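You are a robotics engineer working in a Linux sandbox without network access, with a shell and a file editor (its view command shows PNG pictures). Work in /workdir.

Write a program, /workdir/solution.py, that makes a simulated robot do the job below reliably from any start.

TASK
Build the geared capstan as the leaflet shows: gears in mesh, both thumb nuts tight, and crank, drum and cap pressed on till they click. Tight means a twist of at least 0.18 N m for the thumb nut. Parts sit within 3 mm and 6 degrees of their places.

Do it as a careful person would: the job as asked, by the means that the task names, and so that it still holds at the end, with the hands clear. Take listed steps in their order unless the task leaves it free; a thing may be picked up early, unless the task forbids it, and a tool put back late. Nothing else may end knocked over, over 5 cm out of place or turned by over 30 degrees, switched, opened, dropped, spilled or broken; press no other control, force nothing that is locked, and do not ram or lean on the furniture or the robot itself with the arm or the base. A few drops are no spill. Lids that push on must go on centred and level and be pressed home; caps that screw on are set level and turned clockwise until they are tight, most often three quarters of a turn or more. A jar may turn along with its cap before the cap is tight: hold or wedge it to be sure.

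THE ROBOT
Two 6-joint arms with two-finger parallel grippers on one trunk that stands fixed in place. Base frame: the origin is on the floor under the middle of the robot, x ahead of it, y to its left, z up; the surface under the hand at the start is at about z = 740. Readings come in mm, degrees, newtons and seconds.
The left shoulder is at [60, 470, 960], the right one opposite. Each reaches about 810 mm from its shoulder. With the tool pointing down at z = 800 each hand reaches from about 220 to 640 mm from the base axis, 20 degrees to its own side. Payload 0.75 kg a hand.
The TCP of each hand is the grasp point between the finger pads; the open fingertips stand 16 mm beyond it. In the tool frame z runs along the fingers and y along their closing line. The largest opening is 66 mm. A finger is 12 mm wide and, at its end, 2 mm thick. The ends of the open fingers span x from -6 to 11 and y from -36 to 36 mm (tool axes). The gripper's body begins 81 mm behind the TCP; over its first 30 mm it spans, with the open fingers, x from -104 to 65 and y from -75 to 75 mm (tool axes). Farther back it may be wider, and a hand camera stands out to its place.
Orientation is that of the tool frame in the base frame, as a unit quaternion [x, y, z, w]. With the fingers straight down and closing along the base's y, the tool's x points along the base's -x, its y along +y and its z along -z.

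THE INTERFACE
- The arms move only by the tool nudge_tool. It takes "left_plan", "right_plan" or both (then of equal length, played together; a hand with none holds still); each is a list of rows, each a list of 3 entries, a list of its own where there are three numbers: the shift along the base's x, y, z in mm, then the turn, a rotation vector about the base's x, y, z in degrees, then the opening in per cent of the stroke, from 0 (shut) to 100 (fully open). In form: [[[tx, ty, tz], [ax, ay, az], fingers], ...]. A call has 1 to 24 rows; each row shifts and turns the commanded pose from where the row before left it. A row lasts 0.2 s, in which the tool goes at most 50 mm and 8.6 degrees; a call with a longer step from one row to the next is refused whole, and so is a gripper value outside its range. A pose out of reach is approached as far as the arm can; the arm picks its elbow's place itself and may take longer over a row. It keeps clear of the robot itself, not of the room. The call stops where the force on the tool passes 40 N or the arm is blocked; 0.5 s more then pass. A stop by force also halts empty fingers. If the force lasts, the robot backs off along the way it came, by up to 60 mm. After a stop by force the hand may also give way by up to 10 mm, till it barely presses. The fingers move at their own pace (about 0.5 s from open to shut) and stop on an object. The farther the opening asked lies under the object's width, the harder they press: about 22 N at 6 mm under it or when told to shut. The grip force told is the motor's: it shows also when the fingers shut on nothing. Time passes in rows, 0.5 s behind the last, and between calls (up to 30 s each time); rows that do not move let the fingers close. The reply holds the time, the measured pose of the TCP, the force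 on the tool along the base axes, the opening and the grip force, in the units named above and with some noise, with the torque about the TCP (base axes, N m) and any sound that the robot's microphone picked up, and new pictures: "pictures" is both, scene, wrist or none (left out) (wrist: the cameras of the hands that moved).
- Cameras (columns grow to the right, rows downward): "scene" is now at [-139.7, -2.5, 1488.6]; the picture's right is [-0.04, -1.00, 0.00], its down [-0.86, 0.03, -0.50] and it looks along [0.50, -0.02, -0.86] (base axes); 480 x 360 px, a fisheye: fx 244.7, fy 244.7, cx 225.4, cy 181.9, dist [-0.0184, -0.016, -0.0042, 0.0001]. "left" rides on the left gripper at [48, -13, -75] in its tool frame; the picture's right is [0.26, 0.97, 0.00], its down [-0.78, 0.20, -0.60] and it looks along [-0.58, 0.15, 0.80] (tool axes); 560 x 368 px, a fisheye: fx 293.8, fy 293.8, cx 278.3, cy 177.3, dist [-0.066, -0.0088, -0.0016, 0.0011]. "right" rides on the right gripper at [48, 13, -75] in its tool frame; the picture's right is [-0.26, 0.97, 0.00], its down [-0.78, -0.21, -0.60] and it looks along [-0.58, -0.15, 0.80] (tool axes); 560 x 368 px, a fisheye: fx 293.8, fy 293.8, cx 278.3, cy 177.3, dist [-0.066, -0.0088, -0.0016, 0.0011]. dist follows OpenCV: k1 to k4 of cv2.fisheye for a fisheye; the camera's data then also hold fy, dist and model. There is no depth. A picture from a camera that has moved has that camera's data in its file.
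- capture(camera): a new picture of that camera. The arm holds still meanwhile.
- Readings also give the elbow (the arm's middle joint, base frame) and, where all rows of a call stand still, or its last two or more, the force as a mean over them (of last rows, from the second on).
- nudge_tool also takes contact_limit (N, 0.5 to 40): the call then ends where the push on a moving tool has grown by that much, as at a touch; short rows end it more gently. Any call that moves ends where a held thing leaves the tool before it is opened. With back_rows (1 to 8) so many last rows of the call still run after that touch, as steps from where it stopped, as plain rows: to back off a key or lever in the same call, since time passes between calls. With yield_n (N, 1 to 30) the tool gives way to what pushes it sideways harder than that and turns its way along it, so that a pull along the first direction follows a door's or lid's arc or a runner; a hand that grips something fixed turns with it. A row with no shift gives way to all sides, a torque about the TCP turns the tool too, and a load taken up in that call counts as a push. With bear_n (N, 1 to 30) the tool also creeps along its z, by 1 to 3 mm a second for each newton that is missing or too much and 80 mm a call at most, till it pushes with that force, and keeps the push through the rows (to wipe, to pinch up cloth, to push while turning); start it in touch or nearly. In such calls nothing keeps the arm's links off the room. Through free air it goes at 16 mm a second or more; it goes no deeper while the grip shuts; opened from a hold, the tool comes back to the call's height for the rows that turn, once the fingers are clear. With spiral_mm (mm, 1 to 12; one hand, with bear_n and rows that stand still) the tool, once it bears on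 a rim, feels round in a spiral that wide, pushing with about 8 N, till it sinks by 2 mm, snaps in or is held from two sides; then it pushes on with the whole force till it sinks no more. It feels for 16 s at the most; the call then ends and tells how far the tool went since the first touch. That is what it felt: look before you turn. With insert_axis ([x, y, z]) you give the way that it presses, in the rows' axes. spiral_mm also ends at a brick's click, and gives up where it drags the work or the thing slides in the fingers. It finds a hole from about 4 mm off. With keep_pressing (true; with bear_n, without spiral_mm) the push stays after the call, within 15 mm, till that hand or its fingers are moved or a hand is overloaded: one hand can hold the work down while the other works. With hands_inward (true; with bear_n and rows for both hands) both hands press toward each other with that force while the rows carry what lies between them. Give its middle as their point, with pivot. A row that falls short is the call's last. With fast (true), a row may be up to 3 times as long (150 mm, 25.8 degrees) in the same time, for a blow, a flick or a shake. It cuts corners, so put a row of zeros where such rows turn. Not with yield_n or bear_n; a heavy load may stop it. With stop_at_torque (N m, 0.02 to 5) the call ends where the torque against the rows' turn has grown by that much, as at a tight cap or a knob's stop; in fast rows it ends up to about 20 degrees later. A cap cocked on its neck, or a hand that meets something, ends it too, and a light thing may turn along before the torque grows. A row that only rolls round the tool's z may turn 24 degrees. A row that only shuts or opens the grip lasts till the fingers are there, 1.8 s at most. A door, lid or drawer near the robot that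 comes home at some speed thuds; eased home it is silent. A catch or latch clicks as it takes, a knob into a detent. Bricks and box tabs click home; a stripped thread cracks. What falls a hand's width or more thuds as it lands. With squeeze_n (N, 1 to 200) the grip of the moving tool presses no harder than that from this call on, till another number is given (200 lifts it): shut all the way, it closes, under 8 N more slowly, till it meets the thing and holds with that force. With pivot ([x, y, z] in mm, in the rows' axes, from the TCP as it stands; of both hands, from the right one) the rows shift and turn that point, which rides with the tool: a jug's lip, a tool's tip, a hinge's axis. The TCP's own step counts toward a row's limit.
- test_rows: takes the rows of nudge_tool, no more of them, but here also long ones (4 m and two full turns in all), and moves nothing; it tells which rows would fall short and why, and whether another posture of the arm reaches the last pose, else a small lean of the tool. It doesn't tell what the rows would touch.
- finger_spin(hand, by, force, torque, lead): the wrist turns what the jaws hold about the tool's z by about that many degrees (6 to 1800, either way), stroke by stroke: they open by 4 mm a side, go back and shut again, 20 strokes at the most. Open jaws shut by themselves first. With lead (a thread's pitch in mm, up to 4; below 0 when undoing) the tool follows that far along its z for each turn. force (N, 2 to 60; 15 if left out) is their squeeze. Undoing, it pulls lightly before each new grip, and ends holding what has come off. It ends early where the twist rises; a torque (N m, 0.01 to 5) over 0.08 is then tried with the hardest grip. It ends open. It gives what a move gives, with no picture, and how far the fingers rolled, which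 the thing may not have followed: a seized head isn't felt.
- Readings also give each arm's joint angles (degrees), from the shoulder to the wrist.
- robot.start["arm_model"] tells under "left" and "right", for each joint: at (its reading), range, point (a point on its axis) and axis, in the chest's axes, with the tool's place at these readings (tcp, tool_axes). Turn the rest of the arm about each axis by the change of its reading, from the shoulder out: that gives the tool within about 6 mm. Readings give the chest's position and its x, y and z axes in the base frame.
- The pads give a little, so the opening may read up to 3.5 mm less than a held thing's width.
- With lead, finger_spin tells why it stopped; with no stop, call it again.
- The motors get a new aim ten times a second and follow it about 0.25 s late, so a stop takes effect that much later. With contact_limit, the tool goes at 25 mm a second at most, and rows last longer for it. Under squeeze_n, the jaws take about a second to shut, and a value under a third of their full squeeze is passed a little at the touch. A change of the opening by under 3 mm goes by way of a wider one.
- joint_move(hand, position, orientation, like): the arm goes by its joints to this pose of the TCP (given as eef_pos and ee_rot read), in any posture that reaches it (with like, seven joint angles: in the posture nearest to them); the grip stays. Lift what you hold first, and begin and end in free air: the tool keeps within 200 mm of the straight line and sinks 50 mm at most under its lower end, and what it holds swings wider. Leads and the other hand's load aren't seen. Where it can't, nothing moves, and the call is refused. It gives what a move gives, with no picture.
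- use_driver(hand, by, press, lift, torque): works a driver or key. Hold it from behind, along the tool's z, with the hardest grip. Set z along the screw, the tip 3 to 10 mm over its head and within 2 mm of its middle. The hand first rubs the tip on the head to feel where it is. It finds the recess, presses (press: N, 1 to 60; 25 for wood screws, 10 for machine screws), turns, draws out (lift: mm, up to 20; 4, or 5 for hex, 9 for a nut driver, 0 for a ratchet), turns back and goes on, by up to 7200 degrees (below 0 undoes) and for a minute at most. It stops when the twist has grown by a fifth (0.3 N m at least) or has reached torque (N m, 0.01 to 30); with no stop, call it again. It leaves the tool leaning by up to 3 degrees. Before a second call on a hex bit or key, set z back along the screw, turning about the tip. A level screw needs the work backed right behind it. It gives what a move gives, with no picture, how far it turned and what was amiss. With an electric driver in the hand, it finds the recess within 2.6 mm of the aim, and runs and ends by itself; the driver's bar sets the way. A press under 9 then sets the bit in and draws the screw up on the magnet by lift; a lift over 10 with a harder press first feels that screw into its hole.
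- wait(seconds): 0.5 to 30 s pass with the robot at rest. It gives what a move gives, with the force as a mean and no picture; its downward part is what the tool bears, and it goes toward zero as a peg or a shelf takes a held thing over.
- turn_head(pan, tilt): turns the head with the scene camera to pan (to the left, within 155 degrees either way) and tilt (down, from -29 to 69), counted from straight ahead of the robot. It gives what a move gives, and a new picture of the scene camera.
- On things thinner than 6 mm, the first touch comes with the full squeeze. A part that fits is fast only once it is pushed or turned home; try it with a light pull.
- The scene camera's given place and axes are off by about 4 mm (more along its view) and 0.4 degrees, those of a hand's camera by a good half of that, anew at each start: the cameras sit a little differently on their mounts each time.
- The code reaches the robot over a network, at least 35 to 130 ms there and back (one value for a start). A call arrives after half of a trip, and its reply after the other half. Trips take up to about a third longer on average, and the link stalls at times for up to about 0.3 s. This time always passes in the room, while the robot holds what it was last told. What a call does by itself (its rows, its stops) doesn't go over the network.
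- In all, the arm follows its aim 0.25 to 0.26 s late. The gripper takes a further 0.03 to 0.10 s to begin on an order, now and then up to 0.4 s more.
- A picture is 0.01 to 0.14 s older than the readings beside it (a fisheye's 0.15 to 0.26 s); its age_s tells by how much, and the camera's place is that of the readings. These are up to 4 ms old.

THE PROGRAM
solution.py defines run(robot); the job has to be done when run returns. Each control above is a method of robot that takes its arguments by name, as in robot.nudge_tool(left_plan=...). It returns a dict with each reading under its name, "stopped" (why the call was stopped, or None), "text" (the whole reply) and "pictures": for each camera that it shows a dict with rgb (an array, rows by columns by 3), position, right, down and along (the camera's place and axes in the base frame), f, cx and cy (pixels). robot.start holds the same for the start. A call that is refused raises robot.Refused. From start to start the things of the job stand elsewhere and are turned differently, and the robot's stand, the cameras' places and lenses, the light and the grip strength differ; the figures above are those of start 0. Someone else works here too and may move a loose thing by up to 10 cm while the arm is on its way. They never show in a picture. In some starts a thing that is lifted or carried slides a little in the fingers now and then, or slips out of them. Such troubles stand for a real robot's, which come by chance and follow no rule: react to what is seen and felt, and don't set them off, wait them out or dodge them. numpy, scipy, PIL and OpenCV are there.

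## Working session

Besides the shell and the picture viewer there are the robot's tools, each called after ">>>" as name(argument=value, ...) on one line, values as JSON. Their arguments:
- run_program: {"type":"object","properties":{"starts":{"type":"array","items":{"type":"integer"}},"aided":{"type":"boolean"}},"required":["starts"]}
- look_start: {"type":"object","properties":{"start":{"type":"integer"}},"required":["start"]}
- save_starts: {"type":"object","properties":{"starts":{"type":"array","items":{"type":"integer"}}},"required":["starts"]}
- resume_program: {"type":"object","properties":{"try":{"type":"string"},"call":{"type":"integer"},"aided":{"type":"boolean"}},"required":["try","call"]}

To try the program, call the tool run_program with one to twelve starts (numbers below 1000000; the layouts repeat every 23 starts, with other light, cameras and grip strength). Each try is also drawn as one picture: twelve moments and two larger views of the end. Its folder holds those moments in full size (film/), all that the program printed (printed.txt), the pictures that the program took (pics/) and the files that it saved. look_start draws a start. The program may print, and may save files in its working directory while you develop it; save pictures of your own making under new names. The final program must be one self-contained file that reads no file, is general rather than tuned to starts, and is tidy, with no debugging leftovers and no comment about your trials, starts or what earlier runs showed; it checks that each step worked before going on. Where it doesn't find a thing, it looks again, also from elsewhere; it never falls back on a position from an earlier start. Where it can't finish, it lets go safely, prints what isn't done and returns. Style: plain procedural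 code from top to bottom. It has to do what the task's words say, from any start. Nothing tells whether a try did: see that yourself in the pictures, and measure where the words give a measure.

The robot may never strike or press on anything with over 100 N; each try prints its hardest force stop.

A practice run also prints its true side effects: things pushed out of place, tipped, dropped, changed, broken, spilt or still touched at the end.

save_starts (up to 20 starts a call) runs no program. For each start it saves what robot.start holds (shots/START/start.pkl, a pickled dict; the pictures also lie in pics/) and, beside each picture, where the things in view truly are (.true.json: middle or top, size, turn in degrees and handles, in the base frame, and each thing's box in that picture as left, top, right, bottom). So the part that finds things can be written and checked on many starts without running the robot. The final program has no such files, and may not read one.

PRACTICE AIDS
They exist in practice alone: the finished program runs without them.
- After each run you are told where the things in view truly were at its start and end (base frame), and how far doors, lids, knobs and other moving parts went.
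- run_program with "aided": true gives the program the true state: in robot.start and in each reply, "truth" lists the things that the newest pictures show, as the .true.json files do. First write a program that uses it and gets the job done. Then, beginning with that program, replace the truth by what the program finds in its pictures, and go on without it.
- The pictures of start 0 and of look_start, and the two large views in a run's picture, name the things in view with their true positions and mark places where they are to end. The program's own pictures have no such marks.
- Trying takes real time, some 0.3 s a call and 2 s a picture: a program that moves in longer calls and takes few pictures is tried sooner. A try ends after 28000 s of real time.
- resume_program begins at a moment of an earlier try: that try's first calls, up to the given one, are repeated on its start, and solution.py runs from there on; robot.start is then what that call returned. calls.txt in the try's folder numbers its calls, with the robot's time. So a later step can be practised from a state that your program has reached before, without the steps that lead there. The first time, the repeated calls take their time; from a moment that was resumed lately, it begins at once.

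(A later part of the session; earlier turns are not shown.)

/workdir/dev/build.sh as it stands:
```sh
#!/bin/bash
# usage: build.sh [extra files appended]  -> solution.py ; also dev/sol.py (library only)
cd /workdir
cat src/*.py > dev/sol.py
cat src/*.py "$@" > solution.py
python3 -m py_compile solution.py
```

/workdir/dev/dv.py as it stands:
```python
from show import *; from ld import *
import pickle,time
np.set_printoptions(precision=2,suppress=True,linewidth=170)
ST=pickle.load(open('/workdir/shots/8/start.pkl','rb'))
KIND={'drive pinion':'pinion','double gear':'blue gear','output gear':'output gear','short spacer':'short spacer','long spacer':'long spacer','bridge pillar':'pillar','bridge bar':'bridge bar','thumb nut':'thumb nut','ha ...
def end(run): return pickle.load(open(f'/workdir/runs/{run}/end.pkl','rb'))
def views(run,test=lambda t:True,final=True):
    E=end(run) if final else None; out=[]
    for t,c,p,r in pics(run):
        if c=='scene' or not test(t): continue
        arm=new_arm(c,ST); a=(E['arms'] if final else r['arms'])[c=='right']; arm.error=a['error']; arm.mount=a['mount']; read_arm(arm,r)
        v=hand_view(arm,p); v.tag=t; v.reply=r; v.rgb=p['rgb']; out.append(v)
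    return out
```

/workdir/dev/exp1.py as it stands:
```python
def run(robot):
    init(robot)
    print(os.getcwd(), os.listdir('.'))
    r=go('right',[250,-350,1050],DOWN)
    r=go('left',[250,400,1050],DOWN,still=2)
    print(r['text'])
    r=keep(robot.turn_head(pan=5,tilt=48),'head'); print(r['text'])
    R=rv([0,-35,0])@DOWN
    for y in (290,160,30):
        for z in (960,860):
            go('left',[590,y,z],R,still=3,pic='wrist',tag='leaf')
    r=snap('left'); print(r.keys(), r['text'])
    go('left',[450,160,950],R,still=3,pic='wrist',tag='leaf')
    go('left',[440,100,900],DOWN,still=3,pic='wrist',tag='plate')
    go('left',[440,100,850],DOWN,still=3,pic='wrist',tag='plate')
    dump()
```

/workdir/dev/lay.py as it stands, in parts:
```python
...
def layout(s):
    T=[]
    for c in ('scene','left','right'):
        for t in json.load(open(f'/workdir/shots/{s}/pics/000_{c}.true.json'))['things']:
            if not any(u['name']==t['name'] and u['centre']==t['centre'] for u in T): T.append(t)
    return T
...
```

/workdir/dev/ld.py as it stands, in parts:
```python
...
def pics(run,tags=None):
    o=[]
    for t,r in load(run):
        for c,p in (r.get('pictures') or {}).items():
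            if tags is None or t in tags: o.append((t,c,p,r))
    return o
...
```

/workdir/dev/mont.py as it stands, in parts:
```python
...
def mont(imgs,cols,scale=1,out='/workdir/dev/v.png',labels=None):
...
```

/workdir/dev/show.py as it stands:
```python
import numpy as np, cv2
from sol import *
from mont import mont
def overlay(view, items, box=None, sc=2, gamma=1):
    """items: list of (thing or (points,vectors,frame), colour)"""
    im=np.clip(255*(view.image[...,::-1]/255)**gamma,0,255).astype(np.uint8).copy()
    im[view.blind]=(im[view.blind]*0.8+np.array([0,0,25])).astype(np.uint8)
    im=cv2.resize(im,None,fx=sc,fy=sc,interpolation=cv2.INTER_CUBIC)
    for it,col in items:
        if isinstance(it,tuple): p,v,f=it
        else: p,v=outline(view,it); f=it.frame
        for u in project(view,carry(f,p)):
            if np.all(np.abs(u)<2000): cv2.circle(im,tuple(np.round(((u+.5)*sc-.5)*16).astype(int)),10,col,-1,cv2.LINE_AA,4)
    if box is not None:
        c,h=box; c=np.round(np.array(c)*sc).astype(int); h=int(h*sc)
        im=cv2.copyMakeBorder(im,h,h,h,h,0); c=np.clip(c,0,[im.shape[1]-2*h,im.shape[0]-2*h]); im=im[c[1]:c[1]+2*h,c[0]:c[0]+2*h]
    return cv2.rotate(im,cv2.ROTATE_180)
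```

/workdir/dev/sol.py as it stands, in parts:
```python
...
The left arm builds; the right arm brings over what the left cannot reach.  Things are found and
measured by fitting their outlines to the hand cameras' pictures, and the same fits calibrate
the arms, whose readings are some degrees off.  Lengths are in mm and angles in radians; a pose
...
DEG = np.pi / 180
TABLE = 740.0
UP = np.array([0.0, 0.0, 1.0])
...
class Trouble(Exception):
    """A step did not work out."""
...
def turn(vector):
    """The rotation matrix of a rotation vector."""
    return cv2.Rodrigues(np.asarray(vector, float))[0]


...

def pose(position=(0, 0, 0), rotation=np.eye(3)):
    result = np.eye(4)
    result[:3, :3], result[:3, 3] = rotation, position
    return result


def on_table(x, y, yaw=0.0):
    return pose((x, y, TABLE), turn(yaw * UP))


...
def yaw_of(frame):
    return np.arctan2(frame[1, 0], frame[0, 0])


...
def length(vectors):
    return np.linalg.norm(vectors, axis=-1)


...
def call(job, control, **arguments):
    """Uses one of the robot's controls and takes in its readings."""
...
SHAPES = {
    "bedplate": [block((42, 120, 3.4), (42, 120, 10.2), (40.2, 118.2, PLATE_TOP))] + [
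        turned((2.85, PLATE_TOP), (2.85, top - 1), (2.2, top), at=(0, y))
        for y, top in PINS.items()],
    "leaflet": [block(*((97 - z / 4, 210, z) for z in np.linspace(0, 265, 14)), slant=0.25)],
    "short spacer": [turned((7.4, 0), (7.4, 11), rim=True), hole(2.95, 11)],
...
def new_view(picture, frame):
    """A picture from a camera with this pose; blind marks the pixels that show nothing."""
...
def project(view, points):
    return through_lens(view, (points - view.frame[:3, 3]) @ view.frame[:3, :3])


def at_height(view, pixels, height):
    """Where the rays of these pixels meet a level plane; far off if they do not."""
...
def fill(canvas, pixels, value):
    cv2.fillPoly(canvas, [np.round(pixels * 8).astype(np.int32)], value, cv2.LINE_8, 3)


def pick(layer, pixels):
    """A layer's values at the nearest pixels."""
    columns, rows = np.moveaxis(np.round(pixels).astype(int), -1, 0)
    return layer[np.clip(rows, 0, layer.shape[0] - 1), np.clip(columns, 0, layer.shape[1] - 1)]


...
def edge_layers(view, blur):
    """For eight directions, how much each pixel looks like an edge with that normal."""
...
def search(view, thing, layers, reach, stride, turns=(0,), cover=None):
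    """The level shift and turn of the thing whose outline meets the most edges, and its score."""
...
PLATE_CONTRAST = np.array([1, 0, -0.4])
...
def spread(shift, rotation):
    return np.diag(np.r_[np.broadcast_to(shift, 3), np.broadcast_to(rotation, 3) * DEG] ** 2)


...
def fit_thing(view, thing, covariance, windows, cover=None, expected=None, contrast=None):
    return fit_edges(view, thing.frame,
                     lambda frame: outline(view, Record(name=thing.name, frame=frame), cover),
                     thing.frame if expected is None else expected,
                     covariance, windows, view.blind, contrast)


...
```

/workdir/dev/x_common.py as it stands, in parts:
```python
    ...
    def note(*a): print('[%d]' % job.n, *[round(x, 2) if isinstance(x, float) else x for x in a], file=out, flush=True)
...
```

View /workdir/dev/v.png

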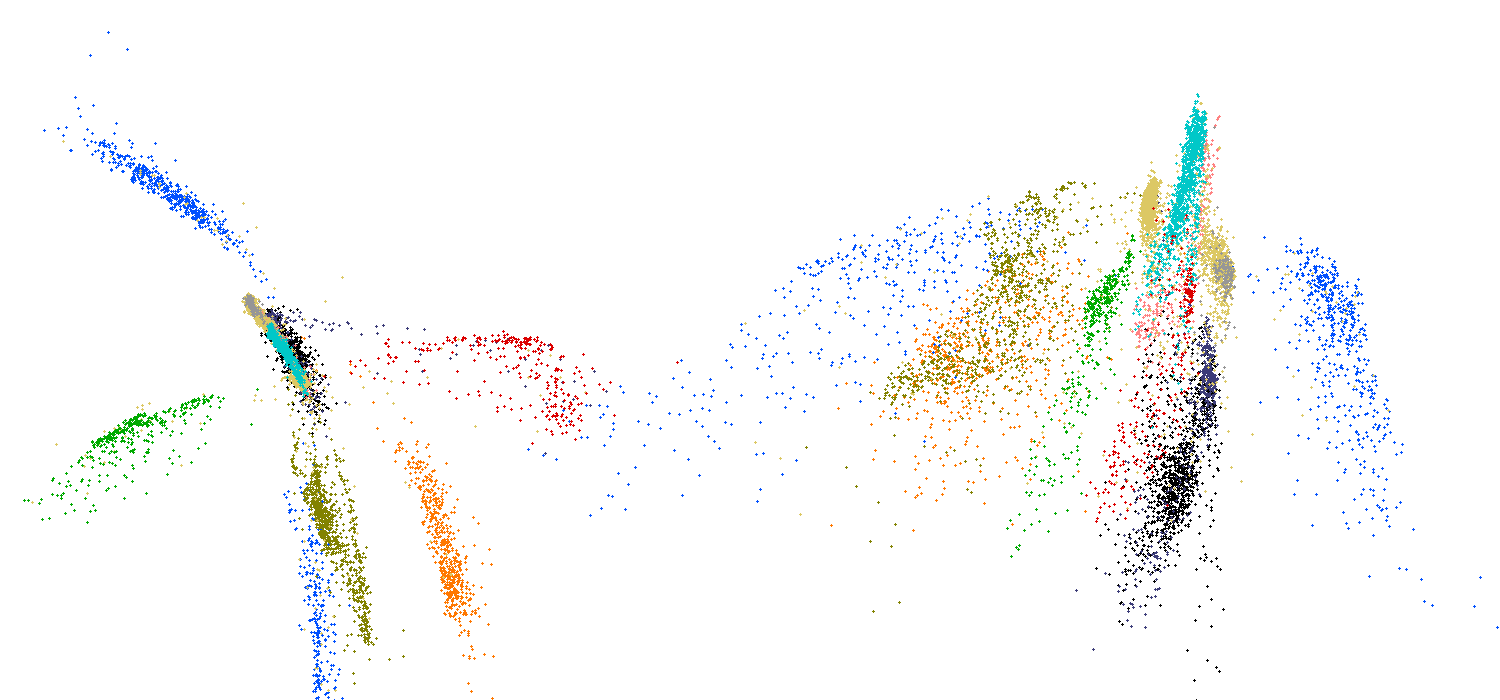

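```bash
cd /workdir; cat > src/42_colour.py <<'E'


# ---------------------------------------------------------------- colours

HIDDEN, WOOD, DARK, PALE, BLUE, GREEN, YELLOW, ORANGE, RED = range(9)
# Hues against the wood: the colour, its range of angles and its least strength.
HUES = [(BLUE, 100, 170, 0.5), (GREEN, 170, 230, 0.3), (YELLOW, 230, 293, 0.25),
        (ORANGE, 293, 335, 0.35), (RED, 335, 390, 0.35)]


def rays_on_table(view):
    rows, columns = np.indices(view.blind.shape)
    return at_height(view, np.stack([columns, rows], -1), TABLE)


def tints(image):
    """Brightness, redness and blueness, as logarithms."""
    red, green, blue = np.moveaxis(np.log(image + 6), -1, 0)
    return np.stack([(red + green + blue) / 3, red - green, blue - green], -1)


def against_wood(view, table):
    """Each pixel's tints less those of the wood around it."""
    tint = tints(view.image)
    off = tint - np.median(tint[table], axis=0)
    wood = table & (length(off[..., 1:]) < 0.1) & (off[..., 0] > -0.9)
    for blur in (0.035 * view.focal, 0.018 * view.focal):
        small = cv2.resize(np.dstack([tint, np.ones(wood.shape)]) * wood[..., None], None,
                           fx=0.25, fy=0.25, interpolation=cv2.INTER_AREA)
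        small = cv2.GaussianBlur(small, (0, 0), blur) + cv2.GaussianBlur(small, (0, 0), 6 * blur) / 100
        sums = cv2.resize(small, wood.shape[::-1])
        off = tint - sums[..., :3] / (sums[..., 3:] + 1e-9)
        wood = table & (length(off[..., 1:]) < 0.08) & (np.abs(off[..., 0]) < 0.3)
    return off


def colours_of(view, table):
    """Sorts the pixels that show the table, or a thing before it, by colour."""
    if table.sum() < 500:
        return np.full(table.shape, HIDDEN)
    light, red, blue = np.moveaxis(against_wood(view, table), -1, 0)
    colours = np.where((blue - red > 0.14) | (light > 0.28), PALE, WOOD)
    colours[light < -0.7] = DARK
    hue, strength = (np.arctan2(blue, red) / DEG - 30) % 360 + 30, np.hypot(red, blue)
    for colour, low, high, least in HUES:
        colours[(hue > low) & (hue <= high) & (strength > least)] = colour
    return np.where(table, colours, HIDDEN)


def grown(mask, steps):
    """A mask made wider by so many pixels, or narrower if that is below zero."""
    disc = cv2.getStructuringElement(cv2.MORPH_ELLIPSE, (2 * abs(steps) + 1,) * 2)
    return (cv2.dilate if steps > 0 else cv2.erode)(mask.astype(np.uint8), disc) > 0


def patches(mask, least):
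    """The rows and columns of each connected patch of at least so many pixels."""
    count, numbers, stats, _ = cv2.connectedComponentsWithStats(mask.astype(np.uint8))
    return [np.nonzero(numbers == number) for number in range(1, count)
            if stats[number, cv2.CC_STAT_AREA] >= least]
E
cat > src/47_scene.py <<'E'


# ---------------------------------------------------------------- the table, from the head

CELL = 5
GRID = np.stack(np.meshgrid(np.arange(100, 950, CELL), np.arange(-700, 800, CELL), TABLE,
                            indexing="ij"), -1)[:, :, 0]


def cells_of(spots):
    """Columns and rows on the grid."""
    return ((spots - GRID[0, 0]) / CELL)[..., 1::-1]


def find_oblong(filled, name):
    """The pose at which a flat thing best covers filled cells (1) amid bare ones (-1)."""
    half_x, half_y = SHAPES[name][0].columns[0][2:4]
    offsets = np.moveaxis(np.indices((61, 61)) - 30, 0, -1) * CELL
    best = -np.inf, None
    for yaw in np.arange(-90, 90, 3) * DEG:
        beyond = np.max(np.abs(offsets @ turn(yaw * UP)[:2, :2]) - [half_x, half_y], -1)
        inside, around = beyond < 0, (beyond > 6) & (beyond < 22)
        scores = cv2.filter2D(filled.astype(np.float32), -1,
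                              inside / inside.sum() - around / around.sum()) / 2
        if scores.max() > best[0]:
            best = scores.max(), on_table(*GRID.reshape(-1, 3)[scores.argmax(), :2], yaw)
    return best


def head_view(job, pan, tilt):
    picture = call(job, "turn_head", pan=pan, tilt=tilt)["pictures"]["scene"]
    axes = np.transpose([picture[axis] for axis in ("right", "down", "along")])
    return new_view(picture, pose(picture["position"], Rotation.from_matrix(axes).as_matrix()))


def table_cells(view):
    """The cells of the table top: the outline of the largest smooth stretch of wood."""
    tint = tints(cv2.remap(view.image, project(view, GRID).astype(np.float32), None,
                           cv2.INTER_LINEAR))
    tint = cv2.GaussianBlur(tint, (0, 0), 1)
    ahead = (np.abs(GRID[..., 0] - 500) < 180) & (np.abs(GRID[..., 1]) < 400)
    smooth = np.hypot(*np.gradient(tint[..., 0])) < 0.025
    wood = smooth & (length((tint - np.median(tint[ahead], axis=0))[..., 1:]) < 0.09)
    found = max(patches(grown(wood, -1), 1), key=lambda patch: ahead[patch].sum())
    table = np.zeros(ahead.shape, np.uint8)
    fill(table, cv2.convexHull(np.transpose(found[::-1]).astype(np.int32))[:, 0], 1)
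    return grown(table, 3)


def read_scene(job):
    """Finds the table, the bedplate and the leaflet behind it with the head's camera."""
    for pan, tilt in ((8, 55), (20, 62), (-5, 48)):
        view = head_view(job, pan, tilt)
        job.table = table_cells(view)
        colours = colours_of(view, ~view.blind & pick(job.table, cells_of(rays_on_table(view))))
        seen = pick(colours, project(view, GRID + 8 * UP))
        score, job.plate.frame = find_oblong(np.isin(seen, (DARK, PALE, BLUE)) * 1.0 - (seen == WOOD),
                                             "bedplate")
        job.note("scene", score, job.plate.frame[:2, 3], yaw_of(job.plate.frame) / DEG)
        if score > 0.7:
            break
    else:
        raise Trouble("the bedplate is not to be seen")
    doubt = spread((6, 6, 0.1), (0.01, 0.01, 3))
    job.plate.frame = fit_thing(view, job.plate, doubt, (3, 2), contrast=PLATE_CONTRAST).frame
    leaflet = Record(name="leaflet", frame=job.plate.frame @ pose((280, 0, 0)), seat=None)
    leaflet.frame = search(view, leaflet, edge_layers(view, 1.5), 150, 6,
                           np.arange(-12, 13, 3) * DEG)[1]
    leaflet.frame = fit_thing(view, leaflet, doubt, (4, 2.5)).frame
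    job.things.append(leaflet)
E
dev/build.sh; cd dev; cat > sc0.py <<'E'
from dv import *
import sys,lay,sol
ims=[]
for run in sys.argv[1:]:
    p=[p for t,c,p,r in pics(run) if c=='scene'][0]
    class R:
        Refused=KeyError
        def turn_head(s,**k): return dict(pictures=dict(scene=p))
    job=Record(robot=R(),log=lambda *a:0,note=print,plate=Record(name='bedplate',frame=None),things=[])
    t0=time.time()
    try: read_scene(job)
    except Trouble as e: print(e); continue
    T={t['name']:t for t in lay.layout(int(run.split('start')[1])%23)}
    print(run,round(time.time()-t0,1),'plate err',job.plate.frame[:2,3]-T['capstan bedplate']['centre'][:2] if 'capstan bedplate' in T else 0,round(yaw_of(job.plate.frame)/DEG,1),'leaflet err',(job.things[0].frame[:2,3]-T['capstan leaflet']['centre'][:2],round(yaw_of(job.things[0].frame)/DEG-90-T['capstan leaflet']['yaw'],1)) if 'capstan leaflet' in T else 0)
    v=head_view(job,0,0); c=cv2.findContours(job.table.astype(np.uint8),0,1)[0][0][:,0]
    ims.append(cv2.rotate(overlay(v,[(job.plate,(0,0,255)),(job.things[0],(255,0,0)),((GRID[c[:,1],c[:,0]],None,pose()),(0,255,0))],sc=1.6),cv2.ROTATE_180)[30:420])
mont(ims,2)
E
python3 sc0.py 009_start0 009_start6 011_start9 010_start9 013_start0
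```

```text
scene 0.99499375 [445. 105.] 0.0
009_start0 0.4 plate err [-2.99  3.38] 0.2 leaflet err (array([-34.85,  -0.68]), np.float64(0.3))
scene 0.98245615 [555. 205.] 0.0
009_start6 0.4 plate err [5.74 2.38] -0.3 leaflet err 0
scene 0.99655545 [460. 105.] 0.0
011_start9 0.4 plate err [11.32  1.98] -0.8 leaflet err 0Traceback (most recent call last):
  File "/workdir/dev/sc0.py", line 5, in <module>
    p=[p for t,c,p,r in pics(run) if c=='scene'][0]
                        ~~~~^^^^^
  File "/workdir/dev/ld.py", line 5, in pics
    for t,r in load(run):
               ~~~~^^^^^
  File "/workdir/dev/ld.py", line 2, in load
    def load(run): return pickle.load(open(f'/workdir/runs/{run}/log.pkl','rb'))
                                      ~~~~^^^^^^^^^^^^^^^^^^^^^^^^^^^^^^^^^^^^^
FileNotFoundError: [Errno 2] No such file or directory: '/workdir/runs/010_start9/log.pkl'
```

View /workdir/dev/v.png

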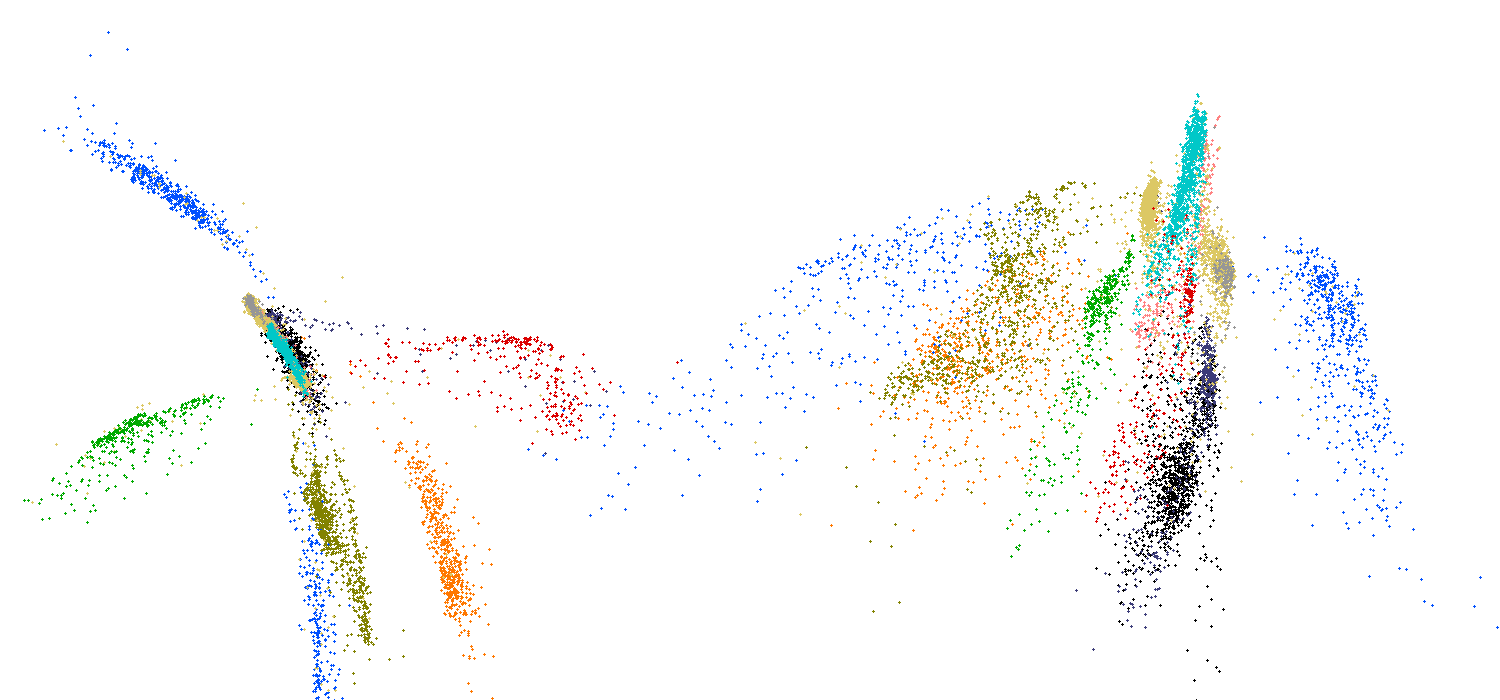

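```bash
cd /workdir; ls; ls src dev runs; wc -l src/*.py; cat dev/build.sh
```

```text
__pycache__
dev
pics
runs
shots
solution.py
src
start0
dev:
a.py
ba1.pkl
ba1.py
build.sh
cam.py
col0.py
cover.py
dv.py
edge0.py
exp1.py
exp2.py
exp3.py
exp4.py
exp5.py
explib.py
fing.pkl
fing0.py
fing1.py
fing2.py
fing3.py
fric.py
fric2.py
fric3.py
fric4.py
hid1.py
kin.py
lay.py
ld.py
mont.py
pj.py
play.py
plot.py
prof0.py
prof1.py
prof2.py
recal.py
sc0.py
show.py
sol.py
t1.py
t2.py
tools_layout.py
v.png
v2.png
x_close.py
x_common.py
x_ins.py
x_j.py
x_survey.py

runs:
002_start1
004_start0
005_start9
006_start10
006_start13
006_start8
007_start9
008_start6
009_start0
009_start6
010_start2
010_start9
011_start2
011_start9
012_start0
013_start0
014_start0
015_start0
016_start0
017_start0
018_start0
019_start0
020_start0
021_start0

src:
10_head.py
20_arm.py
30_shapes.py
40_sight.py
42_colour.py
45_travel.py
47_scene.py
50_calibrate.py
60_measure.py
70_handling.py
80_build.py
  103 src/10_head.py
  218 src/20_arm.py
   97 src/30_shapes.py
  224 src/40_sight.py
   60 src/42_colour.py
   97 src/45_travel.py
   70 src/47_scene.py
  118 src/50_calibrate.py
   53 src/60_measure.py
  195 src/70_handling.py
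  137 src/80_build.py
 1372 total
#!/bin/bash
# usage: build.sh [extra files appended]  -> solution.py ; also dev/sol.py (library only)
cd /workdir
cat src/*.py > dev/sol.py
cat src/*.py "$@" > solution.py
python3 -m py_compile solution.py
```

```bash
cd /workdir; cat src/10_head.py src/20_arm.py
```

```text
"""Builds the geared capstan from its loose parts, in the order of the leaflet.

The left arm builds; the right arm brings over what the left cannot reach.  Things are found and
measured by fitting their outlines to the hand cameras' pictures, and the same fits calibrate
the arms, whose readings are some degrees off.  Lengths are in mm and angles in radians; a pose
is a 4 x 4 matrix in the base frame, and a thing's origin is the middle of its foot.
"""
from itertools import product
from types import SimpleNamespace as Record

import cv2
import numpy as np
from scipy.optimize import least_squares
from scipy.spatial import cKDTree
from scipy.spatial.transform import Rotation

DEG = np.pi / 180
TABLE = 740.0
UP = np.array([0.0, 0.0, 1.0])
X_AXIS, Y_AXIS = np.eye(3)[:2]


class Trouble(Exception):
    """A step did not work out."""


class Lost(Trouble):
    """A part is not where it was thought to be."""


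# ---------------------------------------------------------------- geometry

def turn(vector):
    """The rotation matrix of a rotation vector."""
    return cv2.Rodrigues(np.asarray(vector, float))[0]


def turn_vector(matrix):
    return Rotation.from_matrix(matrix).as_rotvec()


def pose(position=(0, 0, 0), rotation=np.eye(3)):
    result = np.eye(4)
    result[:3, :3], result[:3, 3] = rotation, position
    return result


def on_table(x, y, yaw=0.0):
    return pose((x, y, TABLE), turn(yaw * UP))


def inverse(frame):
    return pose(-frame[:3, :3].T @ frame[:3, 3], frame[:3, :3].T)


def carry(frame, points):
    """Points given in a frame, in the frame's parent."""
    return np.asarray(points, float) @ frame[:3, :3].T + frame[:3, 3]


def nudged(frame, step):
    """The frame shifted by step[:3] and turned about its origin by step[3:]."""
    return pose(frame[:3, 3] + step[:3], turn(step[3:6]) @ frame[:3, :3])


def raised(frame, height):
    return pose(frame[:3, 3] + height * UP, frame[:3, :3])


def step_between(start, end):
    return np.r_[end[:3, 3] - start[:3, 3], turn_vector(end[:3, :3] @ start[:3, :3].T)]


def yaw_of(frame):
    return np.arctan2(frame[1, 0], frame[0, 0])


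def tilt_of(frame):
    return np.arccos(np.clip(frame[2, 2], -1, 1))


def wrapped(angle, period=2 * np.pi):
    return (angle + period / 2) % period - period / 2


def length(vectors):
    return np.linalg.norm(vectors, axis=-1)


def unit(vectors):
    return vectors / (length(vectors)[..., None] + 1e-12)


def outward(angles):
    """Level unit vectors at these angles."""
    angles = np.asarray(angles, float)
    return np.stack([np.cos(angles), np.sin(angles), np.zeros_like(angles)], -1)


def tool_axes(yaw, lean=0.0):
    """Fingers down, the camera behind them looking along yaw, the tips leaning ahead."""
    return turn(yaw * UP) @ turn((np.pi - lean) * Y_AXIS)


# ---------------------------------------------------------------- the arms

UPPER_ARM, FOREARM, HAND = 305.85, 300.0, 199.8
FULL_OPENING = 66.0
JOINT_LOW = np.array([-172, -85, -5, -60, -90, -170]) * DEG
JOINT_HIGH = np.array([172, 80.2, 160, 60, 122, 170]) * DEG
STIFFNESS = np.array([43, 265, 227, 10, 37, 10]) * 1000.0  # N mm for each radian of lag
# An arm's errors: six joint offsets, the sag of shoulder, elbow and wrist, a shift of its base.
ERROR_MEAN = np.r_[np.zeros(6), 0.7 * DEG, 0, 0, 0, 0, 0]
ERROR_SPREAD = np.r_[np.array([2, 2, 2, 3.5, 3, 3, 0.4, 0.5, 0.3]) * DEG, 5, 5, 6]


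def new_arm(name, start):
    side = 1 if name == "left" else -1
    model = start["arm_model"][name]
    camera_axes = np.array([[0.2561 * side, -0.776, -0.5764],
                            [0.9666, 0.2056 * side, 0.1526 * side],
                            [0.0, -0.5962, 0.8028]])
    arm = Record(name=name, side=side, error=ERROR_MEAN.copy(), held=None, grip=None,
                 shoulder=np.round(np.add(model["point"][1], start["chest position"]), -1),
                 mount=pose((47.8, -12.8 * side, -74.8),
                            Rotation.from_matrix(camera_axes).as_matrix()),
                 mounts=[], opening=FULL_OPENING)
    arm.mount_as_built = arm.mount
    read_arm(arm, start)
    arm.lag = 0.3 * droop(arm.joints)
    return arm


def read_arm(arm, reply):
    reading = pose(reply[arm.name + "_eef_pos"],
                   Rotation.from_quat(reply[arm.name + "_ee_rot"]).as_matrix())
    arm.joints = joints_for(arm, reading)
    arm.width = reply[arm.name + "_width"]
    if arm.held:
        arm.held.frame = true_tool(arm) @ arm.grip


def chain(arm, joints):
    """The tool's pose, and a point and the axis of each joint."""
    rotation, axes, frames = np.eye(3), [], []
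    for angle, axis in zip(joints, (UP, Y_AXIS, Y_AXIS, UP, Y_AXIS, UP)):
        axes.append(rotation @ axis)
        rotation = rotation @ turn(angle * axis)
        frames.append(rotation)
    elbow = arm.shoulder + UPPER_ARM * frames[1][:, 2]
    wrist = elbow + FOREARM * frames[2][:, 2]
    points = np.array([arm.shoulder, arm.shoulder, elbow, wrist, wrist, wrist])
    return pose(wrist + HAND * rotation[:, 2], rotation), points, np.array(axes)


def joints_for(arm, tool):
    """Joint angles, elbow up, for a tool pose; the arm is stretched if that is too far."""
    wrist = tool[:3, 3] - HAND * tool[:3, 2] - arm.shoulder
    cosine = (wrist @ wrist - UPPER_ARM ** 2 - FOREARM ** 2) / (2 * UPPER_ARM * FOREARM)
    bend = np.arccos(np.clip(cosine, -1, 1))
    waist = np.arctan2(wrist[1], wrist[0])
    lift = (np.arctan2(length(wrist[:2]), wrist[2])
            - np.arctan2(FOREARM * np.sin(bend), UPPER_ARM + FOREARM * cosine))
    rest = (turn(waist * UP) @ turn((lift + bend) * Y_AXIS)).T @ tool[:3, :3]
    twist = wrapped(np.arctan2(rest[1, 2], rest[0, 2]), np.pi)
    rest = turn(-twist * UP) @ rest
    return np.array([waist, lift, bend, twist, np.arctan2(rest[0, 2], rest[2, 2]),
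                     np.arctan2(rest[1, 0], rest[1, 1])])


def offset_terms(joints):
    """How each joint's true angle depends on the first nine errors."""
    upper = np.sin(joints[1])
    fore = np.sin(joints[1] + joints[2])
    hand = np.sin(joints[1] + joints[2] + joints[4])
    terms = np.eye(6, 9)
    terms[1, 6], terms[2, 7], terms[4, 8] = 0.7 * upper + 0.4 * fore, fore, hand
    return terms


def true_tool(arm, joints=None):
    """Where the tool truly is at these joint readings."""
    joints = arm.joints if joints is None else joints
    tool = chain(arm, joints + offset_terms(joints) @ arm.error[:9])[0]
    tool[:3, 3] += arm.error[9:]
    return tool


def readings_for(arm, tool):
    """The joint readings at which the tool truly has this pose."""
    joints = joints_for(arm, pose(tool[:3, 3] - arm.error[9:], tool[:3, :3]))
    return joints - offset_terms(joints - arm.error[:6]) @ arm.error[:9]


def reaches(arm, tool, least_bend=18 * DEG):
    joints = readings_for(arm, tool)
    return (np.all(joints > JOINT_LOW) and np.all(joints < JOINT_HIGH)
            and min(joints[2], joints[2] + arm.error[2]) > least_bend)


def joint_effects(points, axes, about):
    """Shift of a point on the tool, and the tool's turn, for each joint's turn."""
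    return np.vstack([np.cross(axes, about - points).T, axes.T])


def droop(joints):
    """How far gravity pulls each joint from its command."""
    upper, fore, hand = np.sin(np.cumsum(joints[[1, 2, 4]]))
    return np.array([0, 1.05 * upper + 0.6 * fore, 0.6 * fore, 0, 0.3 * hand, 0]) * DEG


def friction_band(joints):
    """How far each joint's command must lead before the joint follows."""
    return np.array([0.3, 0.32, 0.28, 0.16, 0.2, 0.36]) * DEG + np.abs(droop(joints)) / 3


# ---------------------------------------------------------------- motion

def call(job, control, **arguments):
    """Uses one of the robot's controls and takes in its readings."""
    try:
        reply = getattr(job.robot, control)(**arguments)
    except job.robot.Refused as refusal:
        raise Trouble(f"the robot refused {control}: {refusal}") from refusal
    if "clock" in reply:
        for arm in job.arms:
            read_arm(arm, reply)
    job.log(control, arguments, reply)
    return reply


def row(arm, step=np.zeros(6)):
    return [step[:3].tolist(), (step[3:] / DEG).tolist(), 100 * arm.opening / FULL_OPENING]


def play(job, arm, rows, **options):
    """Plays the rows, in as many calls as they need, up to a stop."""
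    for first in range(0, len(rows), 24):
        reply = call(job, "nudge_tool", **{arm.name + "_plan": rows[first:first + 24]}, **options)
        if reply["stopped"]:
            break
    return reply


def steer(job, arm, path, touching=False, push=np.zeros(6), **options):
    """Moves through a list of joint readings, leading each joint by its friction and the push.

    The lag is how far the command is ahead of the joints.  In free air, most of what they miss
    is put down to the model and made up for from then on; in touch, it is what presses.
    """
    last, lag, rows = arm.joints, arm.lag, []
    command = chain(arm, last + lag - droop(last))[0]
    for joints in path:
        band = friction_band(joints)
        lag = np.clip(lag + (joints - last) * band / (0.03 * DEG), -band, band)
        lag = np.where(push > 0, band + push, lag)
        aim = chain(arm, joints + lag - droop(joints))[0]
        step = step_between(command, aim)
        count = int(max(length(step[:3]) / 45, length(step[3:]) / (8.4 * DEG))) + 1
        rows += [row(arm, step / count)] * count
        command, last = aim, joints
    reply = play(job, arm, rows, **options)
    arm.lag = lag + (last - arm.joints) * (1 if touching else 0.3)
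    if reply["stopped"]:
        arm.lag = droop(arm.joints)
        if not touching:
            raise Trouble(f"the {arm.name} arm was stopped: {reply['stopped']}")
    return reply


def line(arm, start, end, stride):
    """Joint readings along a straight line between two true poses."""
    step = step_between(start, end)
    count = int(max(length(step[:3]) / stride, length(step[3:]) / (7.5 * DEG))) + 1
    return [readings_for(arm, nudged(start, step * (index + 1) / count)) for index in range(count)]


def move(job, arm, goal, stride=25, **options):
    return steer(job, arm, line(arm, true_tool(arm), goal, stride), **options)


def settle(job, arm, goal, point=(0, 0, 0), within=(1, 1, 0.9), tries=4):
    """Works a point of the tool to its place in the goal, within (aside, up, degrees)."""
    for _ in range(tries):
        tool = true_tool(arm)
        miss = np.r_[carry(goal, point) - carry(tool, point), step_between(tool, goal)[3:]]
        if (length(miss[:2]) < within[0] and abs(miss[2]) < within[1]
                and length(miss[3:]) < within[2] * DEG):
            return True
        _, points, axes = chain(arm, arm.joints + arm.error[:6])
        effects = joint_effects(points, axes, carry(tool, point))
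        weights = np.r_[np.array([1, 1, 0.5]) / 0.3, np.full(3, 2 / (within[2] * DEG))]
        step = np.linalg.solve(effects, miss)
        free = np.abs(step) > np.r_[0.02, 0.02, 0.04, np.full(3, 0.4 * within[2])] * DEG
        step = np.zeros(6)
        step[free] = np.linalg.lstsq(effects[:, free] * weights[:, None], miss * weights)[0]
        steer(job, arm, [arm.joints + step])
    return False


def bear(job, arm, goal, force, aside=(0, 0), rock=0.0, twist=0.0):
    """Presses down at a pose by shoulder and elbow alone, which keeps the hand upright.

    The wrist shifts the fingertips aside, and rocks and twists them so that nothing sticks.
    """
    tool, points, axes = chain(arm, arm.joints + arm.error[:6])
    effects = joint_effects(points, axes, carry(tool, [0, 0, 25]))
    joints = readings_for(arm, goal)
    joints[3:5] += np.linalg.solve(effects[:2, 3:5], aside)
    phases = np.linspace(0, 2 * np.pi, 11 if rock or twist else 3)[1:]
    path = np.tile(joints, (len(phases), 1))
    path[:, 4] += rock / length(effects[:2, 4]) * np.sin(2 * phases)
    path[:, 5] += twist * np.sin(phases)
    push = -force * effects[2] / STIFFNESS * [0, 1, 1, 0, 0, 0]
    return steer(job, arm, path, touching=True, push=push)


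def set_opening(job, arm, opening, **options):
    arm.opening = float(np.clip(opening, 0, FULL_OPENING))
    return play(job, arm, [row(arm)] * 2, **options)
```

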